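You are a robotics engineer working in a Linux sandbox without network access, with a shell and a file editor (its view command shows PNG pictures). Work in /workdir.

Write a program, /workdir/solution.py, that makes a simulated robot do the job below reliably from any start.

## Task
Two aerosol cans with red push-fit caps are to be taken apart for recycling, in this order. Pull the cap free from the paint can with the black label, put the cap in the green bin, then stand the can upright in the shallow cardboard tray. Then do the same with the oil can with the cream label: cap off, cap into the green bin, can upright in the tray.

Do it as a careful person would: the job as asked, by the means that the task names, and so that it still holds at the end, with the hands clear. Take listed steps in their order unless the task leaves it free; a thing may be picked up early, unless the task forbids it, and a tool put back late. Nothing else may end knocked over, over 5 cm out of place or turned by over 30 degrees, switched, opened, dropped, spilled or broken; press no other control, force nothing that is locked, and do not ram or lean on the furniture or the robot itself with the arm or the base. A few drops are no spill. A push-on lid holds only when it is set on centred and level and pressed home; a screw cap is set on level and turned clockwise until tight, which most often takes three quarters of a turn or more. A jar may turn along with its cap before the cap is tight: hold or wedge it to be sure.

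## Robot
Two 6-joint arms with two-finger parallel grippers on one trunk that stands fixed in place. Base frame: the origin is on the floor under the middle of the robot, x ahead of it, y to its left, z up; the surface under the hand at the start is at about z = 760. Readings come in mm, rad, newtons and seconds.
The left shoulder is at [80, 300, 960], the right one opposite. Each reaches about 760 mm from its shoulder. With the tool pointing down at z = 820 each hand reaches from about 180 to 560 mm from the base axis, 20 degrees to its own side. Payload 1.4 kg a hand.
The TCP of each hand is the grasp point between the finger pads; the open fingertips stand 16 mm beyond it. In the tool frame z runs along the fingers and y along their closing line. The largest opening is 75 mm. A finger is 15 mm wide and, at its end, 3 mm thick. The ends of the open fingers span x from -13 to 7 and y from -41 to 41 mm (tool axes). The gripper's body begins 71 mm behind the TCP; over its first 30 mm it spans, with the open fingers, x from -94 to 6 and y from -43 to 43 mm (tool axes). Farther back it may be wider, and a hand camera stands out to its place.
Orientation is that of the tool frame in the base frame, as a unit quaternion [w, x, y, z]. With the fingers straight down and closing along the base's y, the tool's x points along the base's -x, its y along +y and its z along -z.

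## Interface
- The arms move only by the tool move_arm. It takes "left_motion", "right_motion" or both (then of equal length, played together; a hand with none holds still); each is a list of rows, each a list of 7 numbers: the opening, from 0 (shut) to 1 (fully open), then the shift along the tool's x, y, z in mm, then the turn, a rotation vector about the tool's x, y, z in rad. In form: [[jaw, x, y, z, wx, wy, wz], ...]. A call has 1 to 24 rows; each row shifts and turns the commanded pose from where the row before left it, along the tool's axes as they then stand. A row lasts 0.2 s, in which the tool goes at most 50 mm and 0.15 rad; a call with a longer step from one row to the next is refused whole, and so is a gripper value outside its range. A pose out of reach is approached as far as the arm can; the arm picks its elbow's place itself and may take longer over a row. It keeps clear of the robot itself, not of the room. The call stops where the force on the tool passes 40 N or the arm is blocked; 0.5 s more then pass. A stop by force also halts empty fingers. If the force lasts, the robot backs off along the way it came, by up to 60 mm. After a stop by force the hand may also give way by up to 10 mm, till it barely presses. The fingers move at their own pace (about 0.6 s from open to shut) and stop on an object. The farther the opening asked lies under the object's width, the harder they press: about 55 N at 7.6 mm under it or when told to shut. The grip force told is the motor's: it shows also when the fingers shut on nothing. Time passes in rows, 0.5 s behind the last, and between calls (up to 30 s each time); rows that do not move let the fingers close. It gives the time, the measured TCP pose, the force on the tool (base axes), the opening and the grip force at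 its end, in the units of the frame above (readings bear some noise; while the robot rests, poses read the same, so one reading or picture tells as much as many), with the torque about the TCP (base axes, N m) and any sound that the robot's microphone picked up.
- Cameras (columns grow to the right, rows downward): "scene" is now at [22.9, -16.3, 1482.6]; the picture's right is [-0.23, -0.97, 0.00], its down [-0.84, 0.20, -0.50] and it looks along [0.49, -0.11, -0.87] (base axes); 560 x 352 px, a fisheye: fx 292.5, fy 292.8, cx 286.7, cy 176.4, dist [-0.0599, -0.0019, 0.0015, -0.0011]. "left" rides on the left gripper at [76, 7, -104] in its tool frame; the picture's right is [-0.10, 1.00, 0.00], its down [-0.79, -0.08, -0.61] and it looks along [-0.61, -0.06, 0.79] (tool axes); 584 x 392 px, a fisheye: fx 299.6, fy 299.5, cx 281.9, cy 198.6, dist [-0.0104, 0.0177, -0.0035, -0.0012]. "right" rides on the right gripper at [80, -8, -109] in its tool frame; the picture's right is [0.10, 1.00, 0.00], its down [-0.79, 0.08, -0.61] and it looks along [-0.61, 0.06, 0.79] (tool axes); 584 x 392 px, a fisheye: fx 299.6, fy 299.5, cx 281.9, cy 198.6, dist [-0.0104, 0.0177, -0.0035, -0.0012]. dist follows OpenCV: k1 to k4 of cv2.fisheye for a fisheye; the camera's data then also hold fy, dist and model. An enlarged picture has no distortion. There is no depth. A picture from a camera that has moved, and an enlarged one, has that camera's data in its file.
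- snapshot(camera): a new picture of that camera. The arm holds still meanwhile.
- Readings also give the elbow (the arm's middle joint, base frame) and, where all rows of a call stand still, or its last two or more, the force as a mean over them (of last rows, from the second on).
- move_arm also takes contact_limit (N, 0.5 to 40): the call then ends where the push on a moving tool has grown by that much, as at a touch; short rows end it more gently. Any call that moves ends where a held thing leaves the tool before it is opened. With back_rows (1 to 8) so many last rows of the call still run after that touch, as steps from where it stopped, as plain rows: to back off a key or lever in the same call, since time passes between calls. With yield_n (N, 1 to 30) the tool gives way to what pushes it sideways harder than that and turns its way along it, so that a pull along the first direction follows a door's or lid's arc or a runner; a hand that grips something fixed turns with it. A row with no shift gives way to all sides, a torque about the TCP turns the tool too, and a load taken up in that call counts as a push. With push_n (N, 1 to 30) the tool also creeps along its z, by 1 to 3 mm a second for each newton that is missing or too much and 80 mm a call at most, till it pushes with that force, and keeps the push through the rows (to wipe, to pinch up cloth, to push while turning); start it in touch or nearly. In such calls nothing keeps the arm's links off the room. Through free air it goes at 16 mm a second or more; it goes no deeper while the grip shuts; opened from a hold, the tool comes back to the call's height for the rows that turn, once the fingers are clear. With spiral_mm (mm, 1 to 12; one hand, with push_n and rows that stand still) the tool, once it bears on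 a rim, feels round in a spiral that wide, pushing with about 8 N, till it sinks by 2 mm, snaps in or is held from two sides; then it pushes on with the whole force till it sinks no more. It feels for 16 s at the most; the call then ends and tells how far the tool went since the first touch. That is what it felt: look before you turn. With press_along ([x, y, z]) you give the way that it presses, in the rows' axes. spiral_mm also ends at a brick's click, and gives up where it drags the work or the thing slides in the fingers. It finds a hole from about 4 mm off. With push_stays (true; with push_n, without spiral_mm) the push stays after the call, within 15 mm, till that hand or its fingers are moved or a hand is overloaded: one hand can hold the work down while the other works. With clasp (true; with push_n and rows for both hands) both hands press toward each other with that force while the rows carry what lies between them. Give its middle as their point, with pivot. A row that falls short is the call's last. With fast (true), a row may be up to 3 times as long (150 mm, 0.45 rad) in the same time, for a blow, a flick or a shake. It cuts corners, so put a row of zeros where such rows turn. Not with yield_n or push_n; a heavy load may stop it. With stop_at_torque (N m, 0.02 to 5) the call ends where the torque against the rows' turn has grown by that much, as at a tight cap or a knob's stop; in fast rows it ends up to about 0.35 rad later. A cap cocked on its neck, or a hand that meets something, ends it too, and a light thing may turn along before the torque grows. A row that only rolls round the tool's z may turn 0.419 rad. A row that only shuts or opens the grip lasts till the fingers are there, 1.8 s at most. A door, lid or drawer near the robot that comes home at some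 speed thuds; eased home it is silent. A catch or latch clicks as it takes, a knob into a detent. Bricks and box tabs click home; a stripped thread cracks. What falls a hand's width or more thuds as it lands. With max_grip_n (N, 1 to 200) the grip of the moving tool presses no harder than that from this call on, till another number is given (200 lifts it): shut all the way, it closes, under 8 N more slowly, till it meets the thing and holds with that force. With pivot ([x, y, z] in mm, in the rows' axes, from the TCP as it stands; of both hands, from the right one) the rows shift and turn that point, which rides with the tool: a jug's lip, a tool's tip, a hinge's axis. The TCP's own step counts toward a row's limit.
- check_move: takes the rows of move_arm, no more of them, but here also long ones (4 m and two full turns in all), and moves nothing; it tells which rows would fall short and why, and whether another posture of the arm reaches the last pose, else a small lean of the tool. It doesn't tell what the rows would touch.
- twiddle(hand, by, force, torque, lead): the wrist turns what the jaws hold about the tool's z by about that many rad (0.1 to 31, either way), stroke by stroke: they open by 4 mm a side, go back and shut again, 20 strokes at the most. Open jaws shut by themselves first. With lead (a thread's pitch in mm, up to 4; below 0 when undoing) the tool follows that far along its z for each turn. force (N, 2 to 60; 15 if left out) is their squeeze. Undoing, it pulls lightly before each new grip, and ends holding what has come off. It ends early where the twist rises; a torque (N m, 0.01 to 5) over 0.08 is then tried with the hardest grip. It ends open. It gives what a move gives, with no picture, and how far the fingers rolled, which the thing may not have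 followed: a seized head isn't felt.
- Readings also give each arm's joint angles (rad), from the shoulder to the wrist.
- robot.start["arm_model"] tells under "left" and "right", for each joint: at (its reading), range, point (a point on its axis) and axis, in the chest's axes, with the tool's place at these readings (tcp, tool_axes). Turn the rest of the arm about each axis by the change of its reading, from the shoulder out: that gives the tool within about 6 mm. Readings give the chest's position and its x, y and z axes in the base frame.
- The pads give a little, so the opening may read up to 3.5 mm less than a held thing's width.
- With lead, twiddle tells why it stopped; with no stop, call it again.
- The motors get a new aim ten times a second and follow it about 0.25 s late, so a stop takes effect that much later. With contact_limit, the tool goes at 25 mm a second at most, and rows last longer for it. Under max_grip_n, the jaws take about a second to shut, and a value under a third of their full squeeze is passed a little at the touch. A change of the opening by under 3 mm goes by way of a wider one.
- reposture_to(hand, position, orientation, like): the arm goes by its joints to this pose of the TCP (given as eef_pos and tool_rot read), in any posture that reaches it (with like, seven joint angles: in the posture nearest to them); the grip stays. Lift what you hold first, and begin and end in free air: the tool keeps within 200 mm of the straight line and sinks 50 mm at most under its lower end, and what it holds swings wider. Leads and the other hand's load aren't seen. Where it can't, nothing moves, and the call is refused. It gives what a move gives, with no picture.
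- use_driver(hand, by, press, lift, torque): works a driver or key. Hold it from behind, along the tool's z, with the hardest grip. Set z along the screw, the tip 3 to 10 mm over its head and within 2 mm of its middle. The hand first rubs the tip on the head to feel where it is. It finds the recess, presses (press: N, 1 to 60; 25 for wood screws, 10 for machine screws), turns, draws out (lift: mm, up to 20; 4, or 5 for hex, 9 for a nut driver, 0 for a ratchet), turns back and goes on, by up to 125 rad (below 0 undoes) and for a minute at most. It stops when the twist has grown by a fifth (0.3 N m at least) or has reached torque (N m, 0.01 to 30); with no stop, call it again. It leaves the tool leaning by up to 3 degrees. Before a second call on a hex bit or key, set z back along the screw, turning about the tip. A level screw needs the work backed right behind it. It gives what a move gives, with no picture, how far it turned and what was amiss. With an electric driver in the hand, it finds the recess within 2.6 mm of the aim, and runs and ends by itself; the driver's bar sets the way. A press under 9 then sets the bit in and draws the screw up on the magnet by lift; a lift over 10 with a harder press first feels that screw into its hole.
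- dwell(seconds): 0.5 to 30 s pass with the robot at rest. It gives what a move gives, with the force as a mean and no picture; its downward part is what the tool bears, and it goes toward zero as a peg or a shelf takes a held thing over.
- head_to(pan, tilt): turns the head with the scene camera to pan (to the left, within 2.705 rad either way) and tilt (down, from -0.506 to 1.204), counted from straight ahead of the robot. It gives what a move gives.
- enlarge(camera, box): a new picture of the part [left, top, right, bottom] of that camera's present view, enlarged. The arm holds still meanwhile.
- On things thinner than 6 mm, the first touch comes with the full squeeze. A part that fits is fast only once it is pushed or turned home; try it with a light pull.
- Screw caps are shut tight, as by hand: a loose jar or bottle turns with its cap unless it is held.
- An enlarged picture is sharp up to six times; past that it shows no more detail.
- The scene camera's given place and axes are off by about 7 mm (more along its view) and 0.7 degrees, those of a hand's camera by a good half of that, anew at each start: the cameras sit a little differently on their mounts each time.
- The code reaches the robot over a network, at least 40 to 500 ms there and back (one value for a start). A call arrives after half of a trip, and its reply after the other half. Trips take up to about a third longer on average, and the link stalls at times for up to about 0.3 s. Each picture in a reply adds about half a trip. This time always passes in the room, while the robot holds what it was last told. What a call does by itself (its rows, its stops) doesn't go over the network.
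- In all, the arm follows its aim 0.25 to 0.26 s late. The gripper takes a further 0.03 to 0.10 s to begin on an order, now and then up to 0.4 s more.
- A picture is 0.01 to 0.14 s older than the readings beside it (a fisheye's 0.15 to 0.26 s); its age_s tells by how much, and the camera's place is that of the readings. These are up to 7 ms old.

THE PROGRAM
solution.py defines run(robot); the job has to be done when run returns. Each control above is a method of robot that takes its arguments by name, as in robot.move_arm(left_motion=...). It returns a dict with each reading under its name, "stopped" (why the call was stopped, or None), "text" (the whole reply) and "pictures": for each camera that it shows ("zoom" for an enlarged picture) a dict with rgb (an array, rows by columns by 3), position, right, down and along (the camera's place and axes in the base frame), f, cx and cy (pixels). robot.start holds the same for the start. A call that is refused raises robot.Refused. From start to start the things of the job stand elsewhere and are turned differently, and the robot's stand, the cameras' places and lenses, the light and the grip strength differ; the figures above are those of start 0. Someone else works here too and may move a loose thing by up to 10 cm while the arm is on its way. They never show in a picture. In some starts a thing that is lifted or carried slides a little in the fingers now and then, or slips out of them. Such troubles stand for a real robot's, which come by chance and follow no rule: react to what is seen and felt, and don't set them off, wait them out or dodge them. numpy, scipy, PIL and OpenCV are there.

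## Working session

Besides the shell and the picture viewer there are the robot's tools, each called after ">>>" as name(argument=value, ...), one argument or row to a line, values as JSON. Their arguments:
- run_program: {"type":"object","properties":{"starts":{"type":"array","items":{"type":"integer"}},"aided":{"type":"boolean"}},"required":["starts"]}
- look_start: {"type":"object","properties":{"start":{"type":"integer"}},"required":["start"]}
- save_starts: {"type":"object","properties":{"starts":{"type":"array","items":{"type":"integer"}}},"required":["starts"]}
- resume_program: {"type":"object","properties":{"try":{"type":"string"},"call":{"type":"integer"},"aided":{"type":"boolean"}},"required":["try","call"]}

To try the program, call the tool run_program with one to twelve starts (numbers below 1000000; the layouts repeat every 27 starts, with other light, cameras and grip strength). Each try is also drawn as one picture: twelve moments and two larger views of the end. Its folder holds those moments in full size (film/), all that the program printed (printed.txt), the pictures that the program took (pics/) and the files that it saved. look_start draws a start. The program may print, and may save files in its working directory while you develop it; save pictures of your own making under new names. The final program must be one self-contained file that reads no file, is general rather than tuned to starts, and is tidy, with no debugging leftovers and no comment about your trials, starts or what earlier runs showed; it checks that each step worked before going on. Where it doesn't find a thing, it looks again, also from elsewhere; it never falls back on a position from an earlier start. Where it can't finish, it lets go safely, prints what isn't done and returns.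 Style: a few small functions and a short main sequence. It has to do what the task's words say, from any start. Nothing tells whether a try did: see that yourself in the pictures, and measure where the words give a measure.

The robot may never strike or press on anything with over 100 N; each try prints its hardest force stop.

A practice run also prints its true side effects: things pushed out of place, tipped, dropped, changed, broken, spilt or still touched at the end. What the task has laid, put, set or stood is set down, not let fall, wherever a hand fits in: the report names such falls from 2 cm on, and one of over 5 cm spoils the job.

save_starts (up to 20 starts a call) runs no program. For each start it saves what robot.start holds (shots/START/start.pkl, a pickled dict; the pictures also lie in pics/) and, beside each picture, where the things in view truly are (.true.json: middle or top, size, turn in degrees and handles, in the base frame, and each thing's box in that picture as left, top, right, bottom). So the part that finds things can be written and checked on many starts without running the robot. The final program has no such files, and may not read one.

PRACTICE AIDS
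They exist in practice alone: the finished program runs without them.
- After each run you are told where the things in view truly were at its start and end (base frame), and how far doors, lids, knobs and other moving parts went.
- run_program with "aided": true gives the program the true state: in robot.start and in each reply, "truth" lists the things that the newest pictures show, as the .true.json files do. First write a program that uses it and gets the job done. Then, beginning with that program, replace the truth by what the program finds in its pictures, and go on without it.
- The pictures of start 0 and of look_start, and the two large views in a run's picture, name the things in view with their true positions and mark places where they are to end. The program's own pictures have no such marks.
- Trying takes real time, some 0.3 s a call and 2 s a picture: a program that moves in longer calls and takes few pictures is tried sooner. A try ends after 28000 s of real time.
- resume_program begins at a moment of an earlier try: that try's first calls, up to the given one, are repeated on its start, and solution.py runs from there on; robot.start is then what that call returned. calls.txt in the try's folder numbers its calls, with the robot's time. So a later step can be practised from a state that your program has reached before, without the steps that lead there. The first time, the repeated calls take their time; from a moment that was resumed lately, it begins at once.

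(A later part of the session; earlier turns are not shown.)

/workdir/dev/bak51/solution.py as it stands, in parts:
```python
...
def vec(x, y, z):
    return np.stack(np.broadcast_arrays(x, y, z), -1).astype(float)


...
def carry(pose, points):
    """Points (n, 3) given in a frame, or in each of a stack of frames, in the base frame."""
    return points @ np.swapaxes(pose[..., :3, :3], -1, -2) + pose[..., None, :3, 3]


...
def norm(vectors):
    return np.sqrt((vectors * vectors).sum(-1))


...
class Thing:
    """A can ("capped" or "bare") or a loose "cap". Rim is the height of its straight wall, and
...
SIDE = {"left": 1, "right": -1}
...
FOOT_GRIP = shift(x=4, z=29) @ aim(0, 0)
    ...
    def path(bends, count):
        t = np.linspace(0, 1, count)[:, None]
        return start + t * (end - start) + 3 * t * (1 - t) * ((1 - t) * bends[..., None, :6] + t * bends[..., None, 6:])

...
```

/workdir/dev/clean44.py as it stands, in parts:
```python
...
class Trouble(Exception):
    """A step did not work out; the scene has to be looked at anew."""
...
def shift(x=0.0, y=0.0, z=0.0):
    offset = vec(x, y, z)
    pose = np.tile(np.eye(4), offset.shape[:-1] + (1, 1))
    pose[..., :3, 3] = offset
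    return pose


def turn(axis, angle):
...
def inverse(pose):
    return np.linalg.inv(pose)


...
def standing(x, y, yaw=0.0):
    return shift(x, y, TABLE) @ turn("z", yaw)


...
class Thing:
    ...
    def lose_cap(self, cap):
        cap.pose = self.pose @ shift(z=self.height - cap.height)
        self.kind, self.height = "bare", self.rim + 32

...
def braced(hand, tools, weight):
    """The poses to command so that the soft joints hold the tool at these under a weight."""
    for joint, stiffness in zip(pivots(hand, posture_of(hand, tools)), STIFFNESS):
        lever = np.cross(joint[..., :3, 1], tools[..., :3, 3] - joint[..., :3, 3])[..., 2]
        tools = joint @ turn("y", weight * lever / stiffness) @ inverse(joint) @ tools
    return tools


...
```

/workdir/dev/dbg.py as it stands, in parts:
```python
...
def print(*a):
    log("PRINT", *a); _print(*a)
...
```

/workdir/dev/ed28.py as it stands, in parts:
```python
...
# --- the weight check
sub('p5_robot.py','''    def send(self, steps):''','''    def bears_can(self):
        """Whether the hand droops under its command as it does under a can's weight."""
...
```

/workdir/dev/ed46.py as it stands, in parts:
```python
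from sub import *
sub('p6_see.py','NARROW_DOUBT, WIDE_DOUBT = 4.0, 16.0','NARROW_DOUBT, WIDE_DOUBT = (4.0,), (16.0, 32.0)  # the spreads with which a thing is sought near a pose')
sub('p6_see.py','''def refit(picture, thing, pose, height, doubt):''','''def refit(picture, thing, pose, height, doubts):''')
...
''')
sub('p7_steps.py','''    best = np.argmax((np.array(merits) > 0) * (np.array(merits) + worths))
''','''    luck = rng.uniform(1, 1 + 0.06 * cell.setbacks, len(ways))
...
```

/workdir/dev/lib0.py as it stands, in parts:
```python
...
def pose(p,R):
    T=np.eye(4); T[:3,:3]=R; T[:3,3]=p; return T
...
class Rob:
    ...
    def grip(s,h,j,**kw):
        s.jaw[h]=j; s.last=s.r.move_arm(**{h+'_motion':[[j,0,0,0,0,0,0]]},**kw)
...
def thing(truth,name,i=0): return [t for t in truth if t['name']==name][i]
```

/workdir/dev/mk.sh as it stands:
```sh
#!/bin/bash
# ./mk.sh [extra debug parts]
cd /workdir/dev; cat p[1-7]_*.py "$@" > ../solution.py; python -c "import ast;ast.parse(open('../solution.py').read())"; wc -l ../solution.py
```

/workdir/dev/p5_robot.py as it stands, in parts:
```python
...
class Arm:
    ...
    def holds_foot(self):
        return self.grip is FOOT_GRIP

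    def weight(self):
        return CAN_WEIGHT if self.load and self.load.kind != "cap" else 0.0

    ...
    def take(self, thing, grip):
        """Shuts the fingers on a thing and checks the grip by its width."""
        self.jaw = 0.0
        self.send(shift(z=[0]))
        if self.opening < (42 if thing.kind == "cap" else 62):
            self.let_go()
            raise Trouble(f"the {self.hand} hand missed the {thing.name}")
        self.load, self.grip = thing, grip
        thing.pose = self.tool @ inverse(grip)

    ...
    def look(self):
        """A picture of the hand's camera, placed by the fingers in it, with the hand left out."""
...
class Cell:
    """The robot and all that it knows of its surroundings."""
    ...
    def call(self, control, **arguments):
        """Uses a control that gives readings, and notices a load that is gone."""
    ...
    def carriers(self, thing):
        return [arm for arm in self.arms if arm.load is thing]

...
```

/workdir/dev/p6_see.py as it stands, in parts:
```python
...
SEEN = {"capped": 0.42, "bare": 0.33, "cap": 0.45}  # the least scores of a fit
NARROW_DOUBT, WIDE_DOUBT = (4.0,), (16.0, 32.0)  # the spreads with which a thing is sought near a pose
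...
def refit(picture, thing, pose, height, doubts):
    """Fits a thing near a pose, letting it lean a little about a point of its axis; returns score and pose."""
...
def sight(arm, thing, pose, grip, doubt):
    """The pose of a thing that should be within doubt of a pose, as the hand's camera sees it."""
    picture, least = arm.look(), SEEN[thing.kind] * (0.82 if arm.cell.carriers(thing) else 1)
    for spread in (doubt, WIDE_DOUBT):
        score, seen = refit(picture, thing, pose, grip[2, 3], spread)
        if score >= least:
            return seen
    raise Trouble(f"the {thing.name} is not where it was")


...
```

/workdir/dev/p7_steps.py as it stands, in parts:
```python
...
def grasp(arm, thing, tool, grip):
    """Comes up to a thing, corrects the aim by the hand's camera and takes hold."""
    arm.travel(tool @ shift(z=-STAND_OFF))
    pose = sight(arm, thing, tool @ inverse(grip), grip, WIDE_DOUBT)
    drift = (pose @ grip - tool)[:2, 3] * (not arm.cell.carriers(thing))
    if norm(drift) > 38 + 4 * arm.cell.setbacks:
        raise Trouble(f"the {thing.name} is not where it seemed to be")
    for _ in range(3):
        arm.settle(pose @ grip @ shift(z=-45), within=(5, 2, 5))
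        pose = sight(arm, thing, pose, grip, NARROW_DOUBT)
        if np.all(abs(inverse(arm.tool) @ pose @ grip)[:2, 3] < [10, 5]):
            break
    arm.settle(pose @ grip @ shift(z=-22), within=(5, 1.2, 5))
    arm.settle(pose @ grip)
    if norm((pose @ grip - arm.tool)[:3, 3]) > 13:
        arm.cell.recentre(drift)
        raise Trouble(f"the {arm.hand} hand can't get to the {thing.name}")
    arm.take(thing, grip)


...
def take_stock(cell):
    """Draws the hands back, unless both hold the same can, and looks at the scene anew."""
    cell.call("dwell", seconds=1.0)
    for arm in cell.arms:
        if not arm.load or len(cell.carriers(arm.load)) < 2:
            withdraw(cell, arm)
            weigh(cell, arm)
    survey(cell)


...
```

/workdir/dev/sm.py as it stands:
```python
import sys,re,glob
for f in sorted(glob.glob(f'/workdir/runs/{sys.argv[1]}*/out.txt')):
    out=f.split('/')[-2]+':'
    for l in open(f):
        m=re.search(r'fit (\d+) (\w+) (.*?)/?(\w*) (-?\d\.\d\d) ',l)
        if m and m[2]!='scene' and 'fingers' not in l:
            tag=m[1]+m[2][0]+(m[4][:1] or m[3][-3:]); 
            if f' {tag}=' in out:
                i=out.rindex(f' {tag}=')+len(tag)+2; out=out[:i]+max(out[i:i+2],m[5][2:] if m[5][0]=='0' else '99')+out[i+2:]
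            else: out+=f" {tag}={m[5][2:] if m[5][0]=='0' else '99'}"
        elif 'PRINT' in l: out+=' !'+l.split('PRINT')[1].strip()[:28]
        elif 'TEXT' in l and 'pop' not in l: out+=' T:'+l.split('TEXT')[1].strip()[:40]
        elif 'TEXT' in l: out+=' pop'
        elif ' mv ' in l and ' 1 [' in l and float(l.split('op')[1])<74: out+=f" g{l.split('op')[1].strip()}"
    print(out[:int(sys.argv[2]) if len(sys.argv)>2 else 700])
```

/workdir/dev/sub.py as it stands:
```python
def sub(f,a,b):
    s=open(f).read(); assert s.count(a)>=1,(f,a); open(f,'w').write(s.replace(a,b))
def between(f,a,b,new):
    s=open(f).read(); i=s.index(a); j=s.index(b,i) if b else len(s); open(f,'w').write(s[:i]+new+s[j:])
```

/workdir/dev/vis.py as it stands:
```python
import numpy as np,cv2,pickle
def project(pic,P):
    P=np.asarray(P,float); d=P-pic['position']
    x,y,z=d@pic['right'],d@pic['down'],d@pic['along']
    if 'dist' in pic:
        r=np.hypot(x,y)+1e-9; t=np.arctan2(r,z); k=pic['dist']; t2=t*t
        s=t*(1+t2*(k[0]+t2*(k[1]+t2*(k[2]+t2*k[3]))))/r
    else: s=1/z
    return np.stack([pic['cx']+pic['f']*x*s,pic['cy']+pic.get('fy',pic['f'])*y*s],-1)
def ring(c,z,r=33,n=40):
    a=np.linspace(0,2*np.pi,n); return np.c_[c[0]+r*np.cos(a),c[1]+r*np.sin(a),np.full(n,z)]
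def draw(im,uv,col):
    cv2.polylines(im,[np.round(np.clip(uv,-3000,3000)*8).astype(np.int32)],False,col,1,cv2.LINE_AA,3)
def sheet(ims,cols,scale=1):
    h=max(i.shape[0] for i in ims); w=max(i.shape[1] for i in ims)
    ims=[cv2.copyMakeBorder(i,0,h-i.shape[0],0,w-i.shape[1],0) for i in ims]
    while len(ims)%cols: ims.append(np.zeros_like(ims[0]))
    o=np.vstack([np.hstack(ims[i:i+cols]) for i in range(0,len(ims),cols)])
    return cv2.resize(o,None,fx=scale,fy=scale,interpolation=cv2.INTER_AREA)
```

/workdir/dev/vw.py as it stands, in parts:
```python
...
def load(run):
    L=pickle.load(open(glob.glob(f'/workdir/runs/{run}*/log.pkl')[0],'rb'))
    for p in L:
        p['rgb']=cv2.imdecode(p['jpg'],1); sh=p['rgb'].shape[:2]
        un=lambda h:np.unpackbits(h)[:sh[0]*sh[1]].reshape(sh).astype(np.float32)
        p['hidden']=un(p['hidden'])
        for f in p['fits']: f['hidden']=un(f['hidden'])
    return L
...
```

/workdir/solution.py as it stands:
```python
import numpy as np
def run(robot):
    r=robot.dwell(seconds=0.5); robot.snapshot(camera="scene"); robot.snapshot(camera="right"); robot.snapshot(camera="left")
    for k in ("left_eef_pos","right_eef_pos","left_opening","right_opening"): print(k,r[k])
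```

```bash
cd /workdir/dev; cat > /tmp/e.py <<'EOF'
from sub import *
sub("p5_robot.py", '''(42 if thing.kind == "cap" else 62)''', '''(42 if thing.kind == "cap" else 58)''')
sub("p7_steps.py", '''    """Draws the hands back, unless both hold the same can, and looks at the scene anew."""
    cell.call("dwell", seconds=1.0)
    for arm in cell.arms:
''', '''    """Draws the hands back, an empty one first, unless both hold the same can, and looks at the scene anew."""
    cell.call("dwell", seconds=1.0)
    for arm in sorted(cell.arms, key=lambda each: bool(each.load)):
''')
sub("p7_steps.py", '''        if np.all(abs(inverse(arm.tool) @ pose @ grip)[:2, 3] < [10, 5]):
''', '''        if np.all(abs(inverse(arm.tool) @ pose @ grip @ shift(z=-45))[:3, 3] < [10, 5, 9]):
''')
sub("p6_see.py", '''    """The pose of a thing that should be within doubt of a pose, as the hand's camera sees it."""
    picture, least = arm.look(), SEEN[thing.kind] * (0.82 if arm.cell.carriers(thing) else 1)
    for spread in (doubt, WIDE_DOUBT):
        score, seen = refit(picture, thing, pose, grip[2, 3], spread)
        if score >= least:
            return seen
    raise Trouble(f"the {thing.name} is not where it was")
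''', '''    """The pose of a thing that should be within doubt of a pose, as the hand's camera sees it. A can
    that the other hand holds by its foot may also have swung outward between the pads."""
    picture, other, score = arm.look(), arm.cell.other(arm), SEEN[thing.kind]
    searches = [(pose, spread, score * (0.82 if other.load is thing else 1)) for spread in (doubt, WIDE_DOUBT)]
    if other.load is thing and other.holds_foot():
        searches += [(other.tool @ turn("y", swing) @ inverse(other.tool) @ pose, WIDE_DOUBT, score)
                     for swing in (0.45, 0.9)]
    for near, spread, least in searches:
        score, seen = refit(picture, thing, near, grip[2, 3], spread)
        if score >= least:
            return seen
    raise Trouble(f"the {thing.name} is not where it was")
''')
EOF
PYTHONPATH=. python /tmp/e.py
cat > x_state3.py <<'EOF'

_init = Cell.__init__
def _state_init(cell, robot):
    _init(cell, robot)
    left, right = cell.arms
    (c1, k1), (c2, k2) = cell.jobs
    cell.tray.pose = standing(700, -16, np.radians(11))
    cell.bin.pose = standing(378, 50, np.radians(BIN_YAW))
    cell.table = ConvexHull(np.array([[260, -430], [260, 480], [940, 480], [940, -430]])).equations
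    c1.pose = standing(0, 0); c1.lose_cap(k1); k1.pose, k1.done = standing(351, 112), True
    c2.pose = standing(428, 333)
    left.jaw, left.load, left.grip = 0.0, c1, FOOT_GRIP
    c1.pose = left.tool @ inverse(FOOT_GRIP)
    left.command = braced("left", left.tool, left.weight())
    cell.setbacks = 2
Cell.__init__ = _state_init
BIN_YAW = 90
EOF
grep "green bin" ../runs/053_start8115/out.txt | head -12; ./mk.sh dbg.py x_state3.py
```

```text
  22.9   fit 0 scene green bin/ 0.45 [374.   20.1   0.1   0.1]
  22.9   fit 0 scene green bin/ 0.76 [375.7  61.9  90.3  -0.5]
  22.9   fit 0 scene green bin/ 0.76 [376.   61.9  90.5  -0.9]
  22.9   fit 0 scene green bin/ 0.76 [376.2  62.   90.5  -1.2]
  22.9   fit 0 scene green bin/ 0.40 [333.6  19.6 180.2  -0.5]
  22.9   fit 0 scene green bin/ 0.96 [376.4  58.1 270.2  -1.3]
  22.9   fit 0 scene green bin/ 0.97 [376.3  57.9 270.5  -1.2]
  22.9   fit 0 scene green bin/ 0.97 [376.8  58.  270.6  -2. ]
 110.7   fit 7 right green bin/ 1.04 [  1.  -10.6   3.1  -1.7  -0.6   2.4]
 110.7   fit 7 right green bin/ 0.70 [  7.9  24.  -11.   -1.7   0.7   1.9]
 257.8   fit 13 scene green bin/ 0.96 [377.4  47.5 -89.6  -1.4]
 257.8   fit 13 scene green bin/ 0.96 [377.2  47.4 -89.3  -1.3]
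1631 ../solution.py
```

```bash
cd /workdir/dev; sed -i 's/BIN_YAW = 90/BIN_YAW = 270/' x_state3.py; ./mk.sh dbg.py x_state3.py; sed -n '183,200p' ../runs/052_start8115/calls.txt
```

```text
1631 ../solution.py
183 474.4 s dwell
184 477.0 s move_arm
185 479.8 s move_arm
186 484.7 s move_arm
187 488.7 s move_arm
188 489.9 s head_to
189 491.2 s dwell
190 491.5 s snapshot
191 493.5 s enlarge
192 500.0 s move_arm
193 504.7 s move_arm
194 508.5 s move_arm
195 508.8 s snapshot
196 513.1 s move_arm
197 514.3 s move_arm
198 515.9 s move_arm
199 517.5 s move_arm
200 517.7 s snapshot
```

>>> resume_program(
  try="052_start8115",
  call=187,
  aided=true,
)

```text
start 8115: the program ran to its end; ended at 1080 s after 245 calls; force stops 0; side effects: none; picture: runs/057_start8115/film.png
truly, at the start (base frame, mm): spray can middle [411.0, -249.0, 849.0], turned 47.0 degrees; lid middle [411.0, -249.0, 933.0], turned 47.0 degrees; bin green top [378.0, 50.0, 764.0], turned 0.0 degrees; small cardboard tray middle [706.0, -16.0, 796.0], turned 101.0 degrees; penetrating oil can middle [428.0, 333.0, 841.0], turned -9.0 degrees; lid middle [428.0, 333.0, 913.0], turned -9.0 degrees; parts bin middle [378.0, 50.0, 822.0], turned 0.0 degrees
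truly, at the end (base frame, mm): spray can middle [636.0, -123.0, 853.0], turned 40.0 degrees; lid middle [351.0, 112.0, 790.0], turned 15.0 degrees; bin green top [379.0, 51.0, 764.0], turned 0.0 degrees; small cardboard tray middle [706.0, -16.0, 796.0], turned 101.0 degrees; penetrating oil can middle [595.0, 81.0, 845.0], turned -10.0 degrees; lid middle [343.0, 32.0, 787.0], turned 33.0 degrees
the right hand missed the paint can
the paint can slipped out of the right hand
Both caps are in the bin and both cans stand in the tray.
```

```bash
cd /workdir/dev; grep -v "fit.*scene\|fit.*zoom" ../runs/057_start8115/out.txt | cut -c1-165 | sed -n '1,135p'
```

```text
 490.5 withdraw right
 492.1    mv r 4 [  65.4 -591.3 1088.4] off [ 0.  -0.   0.1] [ 0.  0. -0.] F [1. 1. 2.] op 74.9
 492.1 withdraw left
 493.6    mv l 4 [ 522.2  -44.  1005.1] off [ 4.6 -1.9 26.3] [-1.9 -4.9 -0.1] F [ 5. -2. -5.] op 64.3
 493.6 survey
 496.2 hand_over left
 505.6    mv l 7 [ 537.6  -75.5 1013.6] off [ 6.6 -4.3 30.2] [-2.4 -5.6  1.3] F [ 6. -2. -5.] op 64.3
 505.6 grasp right paint can [ 539.  -73. 1101.]p22 [  4.   0. 116.]p25
 510.8    mv r 17 [ 313.3 -445.3 1104.6] off [2. 3. 6.] [-0.6 -0.6  1.1] F [-1.  0. -2.] op 74.9
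 515.0    mv r 17 [ 490.7 -164.  1137.8] off [-0.2  7.   3.5] [ 0.  -0.5  1.2] F [-4. -1. -2.] op 74.9
 515.0   fit 2 right fingers 0.58 [ 2.3 -0.6 -1.7]
 515.0   fit 2 right paint can/bare 0.28 [17.5 34.9 14.5  6.3  2.7]
 515.0   fit 2 right paint can/bare 0.27 [ 8.9 34.6 15.9  6.8 -3.6]
 515.0   fit 2 right paint can/bare 0.28 [16.9 34.8 14.6  6.4  1.8]
 515.0   fit 2 right paint can/bare 0.27 [17.8 35.  14.5  6.   3. ]
 520.8    mv r 12 [ 501.3  -78.3 1138. ] off [-2.2  7.2  1.2] [-0.   0.1  0.4] F [-5. -2. -4.] op 74.9
 520.8   fit 3 right fingers 0.55 [ 2.2 -0.7 -1.7]
 520.8   fit 3 right paint can/bare 0.16 [-3.1 -1.4 -2.4  1.5  0.9]
 520.8   fit 3 right paint can/bare 0.16 [-2.9 -1.4 -2.4  1.4  1. ]
 520.8   fit 3 right paint can/bare 0.27 [-12.8  -6.3  19.2   5.4 -11.7]
 520.8   fit 3 right paint can/bare 0.30 [-12.5 -12.   30.3   6.5  -2.1]
 520.8   fit 3 right paint can/bare 0.29 [-29.5  -9.9  32.7   3.1  -5. ]
 520.8   fit 3 right paint can/bare 0.23 [-37.8  -8.7  31.5   1.2  -5.6]
 526.7    mv r 8 [ 508.2  -95.5 1162.7] off [-2.9  3.9  0.7] [0.2 0.6 0.4] F [-4.  1. -4.] op 74.9
 526.7   fit 4 right fingers 0.59 [ 2.3 -0.6 -2.1]
 526.7   fit 4 right paint can/bare 0.09 [ 4.5  3.4 -2.3 -0.6  0.1]
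 526.7   fit 4 right paint can/bare 0.09 [ 4.6  3.4 -2.4 -0.6  0.3]
 526.7   fit 4 right paint can/bare 0.25 [-10.4 -36.  -10.8  -5.    1.3]
 526.7   fit 4 right paint can/bare 0.18 [-23.1  -8.   28.8   3.2   0.5]
 526.7   fit 4 right paint can/bare 0.27 [-23.6  10.4  25.5  -4.2 -10.5]
 526.7   fit 4 right paint can/bare 0.28 [-12.1   9.7  34.1  -4.7  -4.8]
 532.2    mv r 7 [ 499.3 -109.4 1188.7] off [-5.2  3.4  6.2] [ 0.4 -0.5  0.3] F [4. 1. 3.] op 74.9
 533.8    mv r 4 [ 497.7 -110.1 1193.2] off [-6.   3.5  7.2] [ 0.3 -0.7  0.4] F [1. 1. 0.] op 74.9
 533.8   fit 5 right fingers 0.52 [ 2.5 -0.5 -2. ]
 533.8   fit 5 right paint can/bare 0.09 [ 4.1 -0.2  2.   2.  -1.4]
 533.8   fit 5 right paint can/bare 0.09 [ 4.3 -0.3  2.2  2.  -1.1]
 533.8   fit 5 right paint can/bare 0.13 [-24.7  -8.9  24.3   2.6  -1.3]
 533.8   fit 5 right paint can/bare 0.09 [-29.8  -6.8  22.1   0.4  -0.4]
 533.8   fit 5 right paint can/bare 0.28 [  7.7  43.8  41.1   2.9 -11.4]
 533.8   fit 5 right paint can/bare 0.31 [  5.3 -15.3  62.7  -6.5  -7.7]
 539.7    mv r 9 [ 521.5 -107.3 1251.2] off [-1.5  4.8  0.8] [ 0.2 -0.1  0.3] F [-5.  0. -4.] op 74.9
 541.3    mv r 4 [ 523.6 -107.  1250.8] off [ 0.9  5.8 -5.1] [0.1 0.8 0.5] F [-0.  0.  2.] op 74.9
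 542.9    mv r 4 [ 527.2 -106.4 1242.8] off [-0.3  6.2 -3.1] [0.1 0.8 0.6] F [-2. -0.  0.] op 74.9
 544.5    mv r 4 [ 527.1 -105.6 1242.5] off [-1.4  5.8 -0.7] [0.1 0.7 0.6] F [-5. -1. -5.] op 74.9
 546.5    mv r 6 [ 536.8  -88.  1241.2] off [-1.1  6.3 -1.1] [0.  0.6 0.4] F [-5. -1. -5.] op 74.9
 547.9    mv r 1 [ 537.3  -88.1 1241.7] off [-1.6  6.4 -1.6] [0.  0.6 0.4] F [-4. -1. -4.] op 0.0
 549.4    mv r 1 [ 537.4  -88.  1241.6] off [-1.7  6.3 -1.5] [0.  0.6 0.4] F [-4. -1. -4.] op 75.0
 549.4 PRINT the right hand missed the paint can
 551.2 withdraw right
 552.8    mv r 4 [ 539.6  -91.  1242.1] off [-2.2  3.1 -0.5] [-0.1  0.2  0.4] F [1. 0. 2.] op 75.0
 552.8 withdraw left
 554.4    mv l 4 [ 532.7  -75.8 1016.8] off [ 6.4 -2.1 32.7] [-2.4 -5.9  0.9] F [ 6. -4. -5.] op 64.3
 554.4 survey
 559.8    mv r 18 [ 361.8 -448.2 1157.6] off [-2.2  3.4  0.7] [0.  0.3 0.1] F [ 2. -1.  2.] op 75.0
 564.2    mv r 18 [  67.8 -593.7 1086.1] off [-1.7 -1.2  0.1] [-0.1  0.2 -0.2] F [1. 1. 0.] op 75.0
 566.7 hand_over left
 575.7    mv l 5 [ 536.9  -86.1 1028.3] off [ 9.7 -5.3 14.2] [-1.4 -4.   0.6] F [-5.  3. -4.] op 64.3
 575.7 grasp right paint can [ 536.  -82. 1116.]p12 [  4.   0. 117.]p15
 580.8    mv r 17 [ 322.8 -456.1 1115.7] off [1.8 5.  3.4] [-0.1 -0.4  1. ] F [-0. -1. -0.] op 75.0
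 584.9    mv r 17 [ 480.3 -174.7 1135.6] off [-0.1  6.9  3.6] [ 0.  -0.7  1.1] F [-5.  0. -2.] op 75.0
 584.9   fit 8 right fingers 0.49 [ 2.6 -0.3 -2.1]
 584.9   fit 8 right paint can/bare 0.22 [21.1 38.7 10.9  6.1 -5.5]
 584.9   fit 8 right paint can/bare 0.22 [23.1 38.3 11.   6.1 -3.3]
 584.9   fit 8 right paint can/bare 0.27 [58.  47.9 -2.   9.8 -7.4]
 584.9   fit 8 right paint can/bare 0.30 [-31.3 -38.  -56.9  12.9   4.1]
 590.6    mv r 12 [ 532.8 -165.5 1072.6] off [-1.7  7.9  1.5] [0.3 0.2 1.1] F [-4. -0. -0.] op 75.0
 590.6   fit 9 right fingers 0.55 [ 2.4 -0.6 -1.2]
 590.6   fit 9 right paint can/bare 0.22 [ 0.1 -2.3  3.2 -1.6 -1.2]
 590.6   fit 9 right paint can/bare 0.22 [-0.7 -2.2  2.8 -1.3 -1.3]
 590.6   fit 9 right paint can/bare 0.24 [-7.4  6.   0.9  2.5  5.9]
 590.6   fit 9 right paint can/bare 0.28 [-1.8  4.3  8.   9.5 -8.9]
 590.6   fit 9 right paint can/bare 0.19 [-34.5 -20.5  12.1  -7.3  -4.3]
 590.6   fit 9 right paint can/bare 0.26 [11.2  3.1 14.8 11.4 -8.3]
 596.8    mv r 11 [ 540.9 -146.5 1075.9] off [-4.1  8.6 -4.1] [0.1 0.6 0.9] F [ 1. -2.  2.] op 75.0
 598.4    mv r 4 [ 539.  -145.1 1070.1] off [-4.6  8.  -3.9] [0.  0.6 0.6] F [ 1. -1.  2.] op 75.0
 600.4    mv r 6 [ 546.3 -132.3 1066.5] off [-1.4 13.3 -3.2] [-0.3  0.3  0.5] F [-6. -4. -1.] op 75.0
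 601.9    mv r 4 [ 548.9 -129.1 1066.5] off [-0.9 15.5 -2.4] [-0.5  0.   0.5] F [-6. -4. -0.] op 75.0
 603.5    mv r 1 [ 545.5 -120.9 1068.3] off [ 2.5  7.3 -4.2] [-0.9 -0.2 -1.2] F [-5. -2.  2.] op 64.4
 605.2    mv r 5 [ 547.1 -123.4 1072.9] off [ 2.2  2.8 23.5] [ 0.3 -4.5 -0.1] F [-3.  0. -3.] op 64.3
 607.0    mv l 5 [ 547.3  -76.1 1026.1] off [-2.2 -1.3 -2.8] [ 0.4  0.5 -0.5] F [ 7. -3. -2.] op 64.3
 608.0    mv l 1 [ 544.   -75.9 1028.9] off [ 1.1 -1.5 -5.6] [0.6 0.6 0.4] F [ 4. -3. -2.] op 75.0
 610.6    mv l 9 [ 535.    25.9 1034.4] off [ 0.5  1.2 -6.4] [0.8 0.5 1.5] F [ 6. -3. -1.] op 75.0
 616.4    mv l 20 [ 399.5  402.3 1078. ] off [-7.2 -4.8 -1.9] [1.1 1.2 2.1] F [ 1.  1. -2.] op 75.0
 621.2    mv l 20 [  78.8  607.8 1073.8] off [-12.7 -12.9  12.4] [1.7 1.  2.2] F [-0. -1. -1.] op 75.0
 625.5    mv r 15 [ 596.1 -139.1 1036.5] off [0. 0. 0.] [0. 0. 0.] F [-1. -0. -2.] op 0.0
 625.5    TEXT ['heard: thud', 'stopped in row 10 (right hand): the held thing left the tool; the commanded pose is now the measured one']
 625.5 PRINT the paint can slipped out of the right hand
 627.2 withdraw left
 629.0    mv l 5 [  90.7  617.7 1061.5] off [-11.5  -9.9  12.4] [1.6 0.5 1.8] F [-1. -2.  0.] op 75.0
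 629.0 withdraw right
 630.4    mv r 1 [ 596.2 -139.  1036.8] off [-0.1 -0.1 -0.3] [-0.2 -0.   0. ] F [ 0. -0. -0.] op 74.6
 632.8    mv r 8 [ 512.6 -185.1 1054. ] off [-3.2 -1.  -1.7] [-0.2  0.4  0.3] F [2. 1. 0.] op 74.6
 632.8 survey
 635.5    mv l 5 [  69.7  599.  1084.4] off [-3.6 -4.1  1.8] [0.1 0.9 0.5] F [ 0.  0. -0.] op 75.0
 640.2    mv r 15 [ 325.6 -466.7 1071.5] off [-0.8 -0.3  4.7] [-0.5 -0.1 -0.1] F [ 0.  0. -2.] op 74.6
 644.0    mv r 15 [  66.9 -595.3 1083. ] off [-0.8  0.4  3.2] [-0.1  0.1 -0.4] F [ 0.  2. -2.] op 74.6
 646.6 grasp right paint can [630. -93. 797.]p51 [-2.  0. 35.]p-36
 657.8    mv r 17 [ 376.6 -442.3 1004. ] off [ 4.1 -1.2  2.7] [-0.7 -0.5  0.1] F [-2.  0. -1.] op 74.6
 661.9    mv r 17 [ 563.5 -108.8  882.4] off [ 1.2  3.4 -3.4] [-0.6 -0.1  0.3] F [-4. -3. -0.] op 74.6
 661.9   fit 13 right fingers 0.58 [ 1.8 -0.1 -2.2]
 661.9   fit 13 right paint can/bare 0.52 [ 12.3 -11.7   9.3  -0.8  -0.6]
 661.9   fit 13 right paint can/bare 0.52 [ 12.5 -11.7   9.6  -0.8  -0.6]
 661.9   fit 13 right paint can/bare 0.52 [ 12.7 -11.6  10.1  -0.8  -0.7]
 661.9   fit 13 right paint can/bare 0.52 [ 12.2 -11.6   9.   -0.7  -0.7]
 667.4    mv r 12 [ 618.3 -101.9  825.9] off [ 0.8 -1.2 -6.2] [-0.2  0.3  0.1] F [-6. -2.  1.] op 74.6
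 668.9    mv r 4 [ 621.4 -105.2  826.3] off [-2.6 -2.6 -9.4] [-0.4  1.   0.1] F [1. 1. 2.] op 74.6
 668.9   fit 14 right fingers 0.61 [ 1.6  0.2 -1.5]
 668.9   fit 14 right paint can/bare 0.43 [-4.7 -1.3 -1.1  0.2  0.4]
 668.9   fit 14 right paint can/bare 0.43 [-4.8 -1.3 -1.2  0.2  0.4]
 672.2    mv r 5 [ 628.8 -104.7  808.5] off [-0.2 -2.  -7.6] [-0.4  0.8 -0. ] F [-7. -3.  1.] op 74.6
 673.7    mv r 4 [ 631.  -103.7  808.5] off [-0.1 -2.4 -5.7] [-0.3  0.7 -0.2] F [-7. -2.  1.] op 74.6
 675.7    mv r 6 [ 644.9 -100.5  794.8] off [-0.2 -3.3 -7.3] [-0.5  0.7 -0. ] F [-8. -3.  1.] op 74.6
 676.9    mv r 1 [ 645.4 -100.9  795. ] off [-0.7 -2.9 -7.5] [-0.6  0.7 -0. ] F [-2. -0.  2.] op 65.5
 679.7    mv r 10 [ 639.6 -101.3  832. ] off [21.5  6.7 44.4] [ 2.3 -6.8 -0.1] F [-1. -0. -6.] op 65.5
 679.7 put_aside right right
 685.1    mv r 14 [ 492.2 -181.3  982.3] off [ 9.6  2.9 23.1] [ 1.7 -4.8  0.3] F [ 5.  2. -2.] op 65.4
 688.7    mv r 14 [ 388.8 -313.4  848.9] off [7.3 4.9 5.8] [ 2.1 -1.8  0.5] F [ 1.  1. -2.] op 65.4
 688.7 stand right [ 390. -307.  797.]p54
 688.7 set_down right [ 390. -307.  797.]p54
 690.9    mv r 7 [ 390.9 -308.   819.4] off [6.5 5.7 5.3] [ 2.6 -1.5 -0.1] F [ 0.  0. -2.] op 65.0
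 692.5    mv r 4 [ 389.8 -306.4  812.1] off [6.7 4.9 5.6] [ 2.3 -1.5  0.1] F [ 1.  0. -2.] op 65.0
 694.0    mv r 4 [ 389.8 -306.8  804.8] off [6.9 4.5 5.9] [ 2.1 -1.7  0.1] F [-1.  0. -2.] op 65.0
 695.6    mv r 4 [ 391.4 -306.6  800.2] off [5.6 3.9 3.5] [ 1.7 -1.3  0.2] F [-0.  0. -1.] op 65.0
 697.2    mv r 4 [ 392.6 -305.   798.7] off [ 3.   1.7 -2. ] [ 0.7 -0.6  0.4] F [-2. -1.  1.] op 65.0
 698.8    mv r 4 [ 393.1 -304.2  795.4] off [-0.1 -1.3 -5.7] [-0.6  0.1  0.4] F [-1. -0.  2.] op 65.0
 700.4    mv r 4 [ 393.1 -304.1  795.2] off [-0.  -0.1 -2.8] [-0.3 -0.  -0.1] F [-0. -1.  2.] op 65.0
 702.2    mv r 1 [ 393.  -304.6  795.3] off [ 0.1  0.4 -2.9] [-0.2 -0.   0.1] F [-0.  0.  1.] op 75.0
 704.8    mv r 9 [ 390.9 -305.1  854.7] off [2.1 0.5 5.6] [-0.2 -0.8  0.1] F [ 0.  1. -2.] op 75.0
 706.7    mv r 6 [ 379.5 -333.8  890.8] off [ 3.3 -2.3  5.5] [-0.3 -0.9 -0.2] F [ 0.  0. -2.] op 75.0
 706.7 grasp right paint can [ 414. -228.  791.]p77 [  4.   0. 114.]p15
 711.3    mv r 14 [ 418.  -204.6  896. ] off [ 1.2  0.4 -2.5] [-0.8  0.3  0.2] F [-5. -3. -0.] op 75.0
 711.3   fit 15 right fingers 0.63 [ 0.7 -1.2 -2.2]
 711.3   fit 15 right paint can/bare 0.80 [ 11.6   8.7 -14.7  -0.   -0.3]
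 711.3   fit 15 right paint can/bare 0.80 [ 11.3   8.8 -14.9  -0.1   0.1]
 711.3   fit 15 right paint can/bare 0.79 [ 10.8   8.8 -15.1   0.   -0.2]
```

View /workdir/runs/057_start8115/film.png

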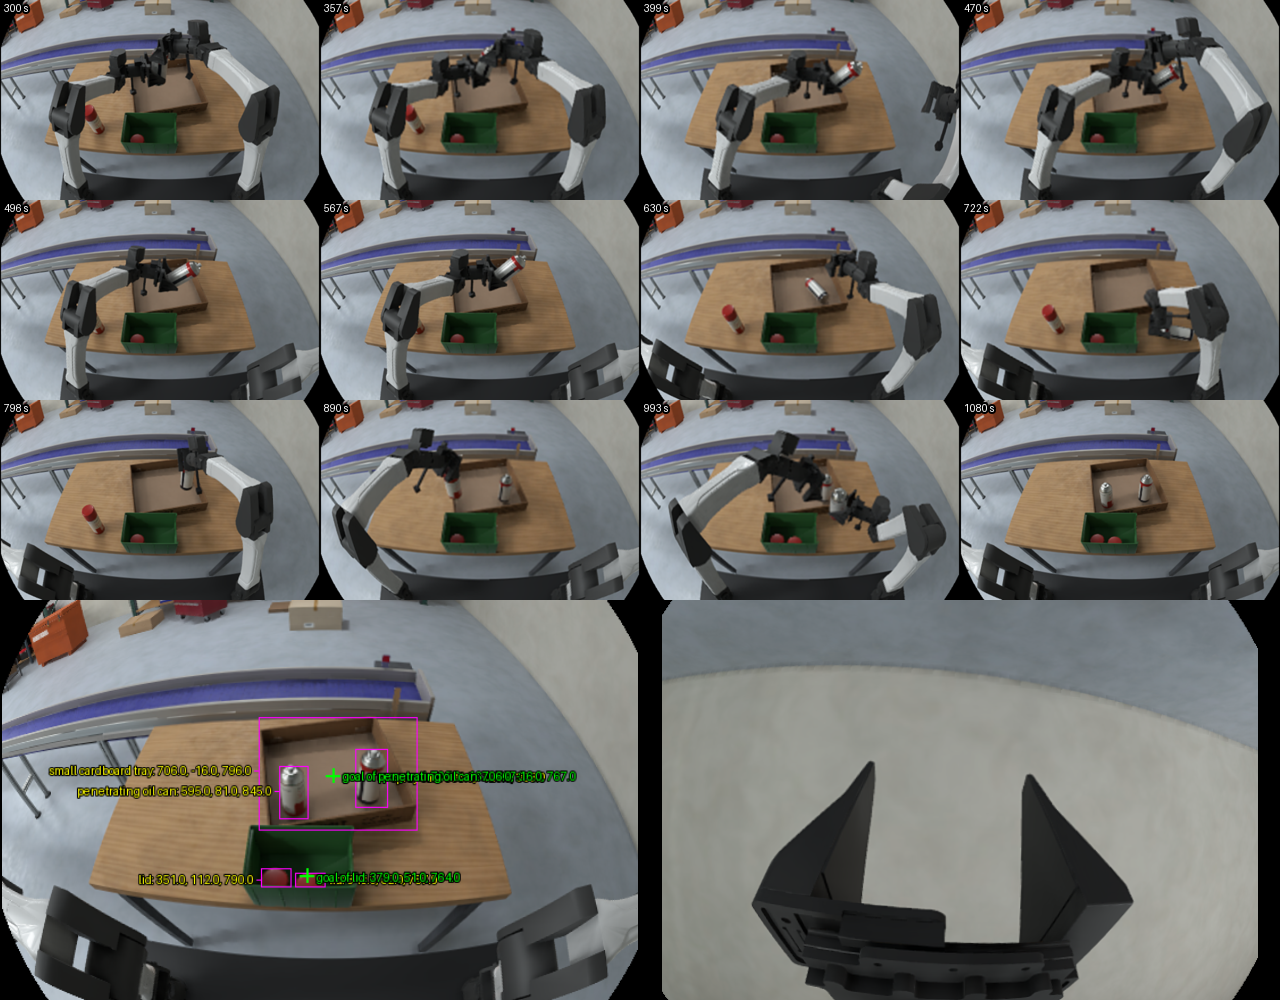

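```bash
cd /workdir/dev; ./mk.sh; cp ../solution.py /tmp/cur.py; cat > /tmp/o.py <<'EOF'
import sys,glob,re
sys.path.insert(0,'/tmp'); sys.path.insert(0,'/workdir/dev')
from cur import *
import vw
from multiprocessing import Pool
np.set_printoptions(precision=1,suppress=True,linewidth=200)
def one(run):
    L=vw.load(run); out=[]
    for i,p in enumerate(L):
        fs=[f for f in p['fits'] if 'bare' in f['name']]
        if p['camera'] not in SIDE or not fs or fs[0]['start'][2,3]<850: continue
        o='left' if p['camera']=='right' else 'right'; T=p['tools'][o]; pose=fs[0]['start']
        if norm(pose[:3,3]-T[:3,3])>90: continue
        can=Thing("c","bare",147,179,True) if 'paint' in fs[0]['name'] else Thing("c","bare",130,162,False)
        p['hidden']=fs[0]['hidden']
        sw=[refit(p,can,T@turn("y",s)@inverse(T)@pose,115,WIDE_DOUBT) for s in (0.45,0.9)]
        b=max(fs,key=lambda f:f['score'])
        out.append((run,i,fs[0]['name'][:5],round(b['score'],2),[(round(s,2),int(norm(carry(P,vec([0],0,115))-carry(b['pose'],vec([0],0,115)))[0]),int(np.degrees(np.arccos(P[2,2])))) for s,P in sw]))
    return out
runs=['057_start8115']+[d.split('/')[-1] for d in sorted(glob.glob('/workdir/runs/051*'))]
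with Pool(4) as P:
    for o in P.map(one,runs):
        for r in o: print(*[str(x).replace('np.float32','').replace('np.float64','') for x in r])
EOF
nproc; time python /tmp/o.py
```

```text
1525 ../solution.py
2
057_start8115 2 paint 0.28 [((0.37), 99, 39), ((0.48), 95, 47)]
057_start8115 3 paint 0.3 [((0.33), 43, 31), ((0.51), 99, 48)]
057_start8115 4 paint 0.28 [((0.32), 53, 40), ((0.37), 122, 49)]
057_start8115 5 paint 0.31 [((0.19), 158, 33), ((0.26), 178, 77)]
057_start8115 8 paint 0.3 [((0.51), 28, 46), ((0.52), 28, 46)]
057_start8115 31 oil c 0.41 [((0.29), 17, 19), ((0.34), 144, 64)]
057_start8115 32 oil c 0.41 [((0.3), 20, 28), ((0.49), 97, 69)]
051_start5404 9 paint 0.65 [((0.52), 4, 11), ((0.63), 100, 61)]
051_start5404 10 paint 0.54 [((0.43), 59, 36), ((0.54), 86, 64)]
051_start5404 22 oil c 0.36 [((0.35), 2, 13), ((0.33), 117, 56)]
051_start5404 23 oil c 0.38 [((0.26), 54, 28), ((0.54), 77, 72)]
051_start810001 9 paint 0.52 [((0.41), 18, 12), ((0.22), 95, 51)]
051_start810001 10 paint 0.44 [((0.45), 14, 13), ((0.44), 61, 51)]
051_start810001 22 oil c 0.39 [((0.31), 13, 19), ((0.32), 113, 65)]
051_start810001 23 oil c 0.36 [((0.2), 49, 38), ((0.25), 94, 64)]
051_start810001 24 oil c 0.37 [((0.28), 39, 35), ((0.21), 82, 54)]
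051_start810002 10 paint 0.58 [((0.34), 10, 15), ((0.19), 98, 52)]
051_start810002 11 paint 0.51 [((0.43), 25, 28), ((0.42), 71, 65)]
051_start810002 23 oil c 0.37 [((0.3), 1, 14), ((0.14), 81, 46)]
051_start810002 24 oil c 0.34 [((0.29), 79, 36), ((0.22), 68, 55)]
051_start810006 9 paint 0.6 [((0.31), 20, 15), ((0.17), 128, 53)]
051_start810006 10 paint 0.6 [((0.49), 41, 34), ((0.4), 68, 48)]
051_start810006 22 oil c 0.38 [((0.23), 8, 14), ((0.11), 82, 48)]
051_start810006 23 oil c 0.37 [((0.39), 52, 32), ((0.23), 47, 45)]
051_start810008 9 paint 0.48 [((0.32), 57, 35), ((0.68), 64, 61)]
051_start810008 10 paint 0.53 [((0.43), 58, 42), ((0.67), 56, 63)]
051_start810008 21 oil c 0.34 [((0.3), 50, 28), ((0.44), 123, 57)]
051_start810008 22 oil c 0.44 [((0.35), 3, 10), ((0.45), 74, 57)]
051_start810010 9 paint 0.68 [((0.52), 5, 8), ((0.27), 115, 53)]
051_start810010 10 paint 0.6 [((0.47), 4, 7), ((0.32), 57, 45)]
051_start810010 21 oil c 0.49 [((0.46), 1, 9), ((0.46), 165, 64)]
051_start810010 22 oil c 0.42 [((0.3), 51, 37), ((0.38), 75, 56)]
051_start810012 9 paint 0.55 [((0.49), 7, 9), ((0.13), 168, 57)]
051_start810012 10 paint 0.6 [((0.55), 10, 12), ((0.38), 108, 61)]
051_start810012 21 oil c 0.43 [((0.34), 24, 24), ((0.3), 143, 67)]
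051_start810012 22 oil c 0.44 [((0.28), 48, 30), ((0.35), 121, 69)]
051_start810016 10 paint 0.69 [((0.47), 17, 10), ((0.28), 134, 61)]
051_start810016 11 paint 0.62 [((0.5), 10, 8), ((0.23), 109, 49)]
051_start810016 12 paint 0.65 [((0.55), 2, 7), ((0.28), 145, 54)]
051_start810016 23 oil c 0.47 [((0.41), 3, 34), ((0.24), 76, 61)]
051_start810016 24 oil c 0.48 [((0.35), 27, 36), ((0.35), 78, 56)]
real	1m19.781s
user	2m24.324s
sys	0m9.356s
```

```bash
cd /workdir/dev; cp bak51/p6_see.py p6_see.py; sed -i 's/    cell.setbacks = 2/    cell.setbacks = 2; right.jaw = float(right.opening > 70)/' x_state3.py; ./mk.sh dbg.py x_state3.py; for f in p[1-7]_*.py; do diff bak51/$f $f; done
```

```text
1626 ../solution.py
102c102
<         if self.opening < (42 if thing.kind == "cap" else 62):
---
>         if self.opening < (42 if thing.kind == "cap" else 58):
15c15
<         if np.all(abs(inverse(arm.tool) @ pose @ grip)[:2, 3] < [10, 5]):
---
>         if np.all(abs(inverse(arm.tool) @ pose @ grip @ shift(z=-45))[:3, 3] < [10, 5, 9]):
286c286
<     """Draws the hands back, unless both hold the same can, and looks at the scene anew."""
---
>     """Draws the hands back, an empty one first, unless both hold the same can, and looks at the scene anew."""
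288c288
<     for arm in cell.arms:
---
>     for arm in sorted(cell.arms, key=lambda each: bool(each.load)):
```

>>> resume_program(
  try="052_start8115",
  call=115,
  aided=true,
)

```text
start 8115: the program ran to its end; ended at 650 s after 141 calls; force stops 0; side effects: none; picture: runs/058_start8115/film.png
truly, at the start (base frame, mm): spray can middle [411.0, -249.0, 849.0], turned 47.0 degrees; lid middle [411.0, -249.0, 933.0], turned 47.0 degrees; bin green top [378.0, 50.0, 764.0], turned 0.0 degrees; small cardboard tray middle [706.0, -16.0, 796.0], turned 101.0 degrees; penetrating oil can middle [428.0, 333.0, 841.0], turned -9.0 degrees; lid middle [428.0, 333.0, 913.0], turned -9.0 degrees; parts bin middle [378.0, 50.0, 822.0], turned 0.0 degrees
truly, at the end (base frame, mm): spray can middle [644.0, -122.0, 853.0], turned 35.0 degrees; lid middle [351.0, 112.0, 790.0], turned 15.0 degrees; bin green top [379.0, 51.0, 764.0], turned 0.0 degrees; small cardboard tray middle [706.0, -16.0, 796.0], turned 101.0 degrees; penetrating oil can middle [603.0, 68.0, 845.0], turned -50.0 degrees; lid middle [347.0, 28.0, 787.0], turned -12.0 degrees
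Both caps are in the bin and both cans stand in the tray.
```

```bash
cd /workdir/dev; grep -v "fit.*scene\|fit.*zoom" ../runs/058_start8115/out.txt | cut -c1-165 | sed -n '1,48p'; python sm.py 058
```

```text
 306.7 withdraw right
 309.9    mv r 12 [ 546.7  -50.  1228.7] off [-3.9 -7.1  9.5] [ 0.3 -1.1 -0.2] F [3. 2. 2.] op 75.0
 309.9 withdraw left
 311.4    mv l 4 [ 559.1   11.8 1012.9] off [ 4.1 -0.2 30.7] [-1.6 -5.8  0. ] F [-0.  1. -3.] op 64.5
 311.4 survey
 316.9    mv r 18 [ 379.6 -423.2 1143.6] off [-2.  -6.8  1.9] [-0.2 -0.4 -0.6] F [ 1. -1.  1.] op 75.0
 321.2    mv r 18 [  68.8 -592.4 1088.3] off [-2.7 -2.5 -2.1] [ 0.6 -0.2 -0.5] F [ 0.  1. -1.] op 75.0
 323.8 hand_over left
 333.2    mv l 10 [ 517.2 -124.4 1019.6] off [ 2.6  0.  33.7] [-2.7 -5.5 -0.2] F [-6.  4. -4.] op 64.3
 333.2 grasp right paint can [ 519. -121. 1106.]p33 [  3.   0. 116.]p35
 338.4    mv r 17 [ 296.4 -457.7 1108.2] off [ 1.3 -2.7  2.5] [ 0.  -0.7  0.6] F [-2.  1. -3.] op 75.0
 342.6    mv r 17 [ 466.5 -188.5 1160.6] off [-0.4 -2.5  3.5] [ 0.2 -0.5  0.3] F [-5. -1. -4.] op 75.0
 342.6   fit 2 right fingers 0.63 [ 1.9 -0.2 -1.8]
 342.6   fit 2 right paint can/bare 0.63 [  8.6  -7.6 -19.4   7.9  -0.6]
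 342.6   fit 2 right paint can/bare 0.64 [  7.4  -7.7 -19.6   7.7   0.2]
 342.6   fit 2 right paint can/bare 0.63 [  8.7  -7.6 -19.4   8.1  -0.6]
 342.6   fit 2 right paint can/bare 0.63 [  8.1  -7.5 -19.4   7.9  -0.5]
 347.9    mv r 11 [ 506.9 -151.7 1112.3] off [ 2.4 -1.9  2.7] [ 0.4 -0.3  0.1] F [-8. -0. -6.] op 75.0
 347.9   fit 3 right fingers 0.55 [ 2.3 -0.8 -1.4]
 347.9   fit 3 right paint can/bare 0.49 [-1.  -0.5  2.8 -0.6  2. ]
 347.9   fit 3 right paint can/bare 0.49 [-1.  -0.4  2.7 -0.5  2.2]
 351.3    mv r 6 [ 519.4 -134.1 1102.5] off [ 3.2 -3.6  2.3] [-0.1 -0.4 -0.2] F [-3.  0. -2.] op 75.0
 352.9    mv r 4 [ 521.2 -134.3 1102.2] off [ 2.2 -5.1  2.3] [-0.5 -0.4 -0.5] F [-5. -1. -3.] op 75.0
 354.9    mv r 6 [ 529.7 -121.9 1092.1] off [ 2.2 -3.7 -0.4] [-0.1 -0.1 -0.5] F [ 1. -0.  2.] op 75.0
 356.1    mv r 1 [ 530.  -122.2 1091.9] off [ 1.9 -3.4 -0.2] [ 0.  -0.1 -0.2] F [-1. -0.  1.] op 64.8
 357.8    mv r 5 [ 530.9 -120.8 1093.5] off [ 6.  -0.  23.3] [ 0.9 -4.6 -0. ] F [ 1. -2. -2.] op 64.8
 359.6    mv l 5 [ 518.  -124.4 1018.7] off [-0.8 -0.5  1.1] [ 0.1 -0.  -0. ] F [ 3. -0.  1.] op 64.3
 360.8    mv l 1 [ 517.  -124.4 1018.6] off [ 0.2 -0.5  1.2] [ 0.1 -0.5  0. ] F [-1.  1. -0.] op 75.0
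 363.4    mv l 9 [ 517.1  -25.1 1012.5] off [ 1.   5.1 11.2] [-0.2 -2.3 -0.3] F [ 4. -2. -1.] op 75.0
 369.3    mv l 21 [ 390.4  377.7 1065.1] off [-4.   3.4  1.2] [ 0.1 -0.5  0.9] F [1. 1. 1.] op 75.0
 374.2    mv l 21 [  69.6  594.6 1087.2] off [-3.5  0.3 -1. ] [ 0.2 -0.5  0.5] F [ 1. -2. -3.] op 75.0
 380.1    mv r 16 [ 641.2 -117.9  984.1] off [17.6  0.4 38.3] [ 1.9 -6.7 -0.6] F [-6. -4. -0.] op 64.8
 382.6 stand right [ 646. -122.  883.]p35
 382.6 set_down right [ 646. -122.  883.]p35
 385.9    mv r 7 [ 647.9 -118.5  959.1] off [16.  -3.5 33.3] [ 1.5 -6.3 -0.9] F [0. 1. 0.] op 64.8
 388.1    mv r 7 [ 644.2 -121.8  931. ] off [18.2 -3.9 31.4] [ 1.6 -6.2 -0.8] F [ 0.  1. -0.] op 64.8
 390.3    mv r 7 [ 645.5 -121.7  900.1] off [19.1 -4.5 32.3] [ 1.7 -6.1 -0.6] F [-0.  1.  1.] op 64.8
 391.9    mv r 4 [ 646.2 -123.9  893.1] off [19.3 -2.8 32.3] [ 1.5 -6.2 -0.6] F [0. 1. 1.] op 64.8
 393.4    mv r 4 [ 647.4 -122.9  886.3] off [18.4 -2.2 32.1] [ 1.4 -6.2 -0.6] F [-1.  1. -1.] op 64.8
 395.0    mv r 4 [ 646.8 -122.7  879.8] off [18.  -1.7 31.6] [ 1.6 -6.2 -0.6] F [ 0.  0. -0.] op 64.8
 396.6    mv r 4 [ 647.9 -122.3  879.2] off [16.5 -1.7 25.2] [ 1.5 -5.5 -0.6] F [0. 1. 0.] op 64.8
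 398.1    mv r 4 [ 649.5 -122.1  878.5] off [13.4 -1.8 18.9] [ 1.2 -3.8 -0.6] F [2. 0. 0.] op 64.8
 399.9    mv r 5 [ 649.5 -122.2  878. ] off [10.3 -1.9 12.4] [ 0.8 -2.3 -0.5] F [-5. -1.  0.] op 64.8
 401.5    mv r 4 [ 649.8 -121.3  877.5] off [ 6.9 -2.9  5.9] [ 0.5 -1.1 -0.3] F [-5. -2.  1.] op 64.8
 403.1    mv r 4 [ 649.7 -121.5  877.3] off [ 3.6 -3.6 -0.9] [ 0.3 -0.  -0.1] F [-4. -2.  1.] op 64.8
 404.7    mv r 4 [ 649.7 -121.4  877. ] off [ 0.3 -4.5 -7.6] [-0.   1.1  0.1] F [-1. -1.  3.] op 64.8
 406.2    mv r 4 [ 649.3 -120.2  877.1] off [ 0.4 -1.2 -3.1] [0.1 0.1 0.1] F [ 1. -1.  2.] op 64.8
 407.4    mv r 1 [ 649.  -118.6  877. ] off [ 0.7 -2.8 -3. ] [ 0.1  0.2 -0. ] F [ 0. -1.  3.] op 75.0
058_start8115: 1zc=61 2rb=64 3rb=49 g64.8 6zb=56 7zc=76 8lc=87 9lc=85 g63.8 10rc=55 11rc=46 g63.8 pop 12lbin=99 14lb=42 15lb=44 g64.3 18zb=55 19zb=49 !Both caps are in the bin and
```

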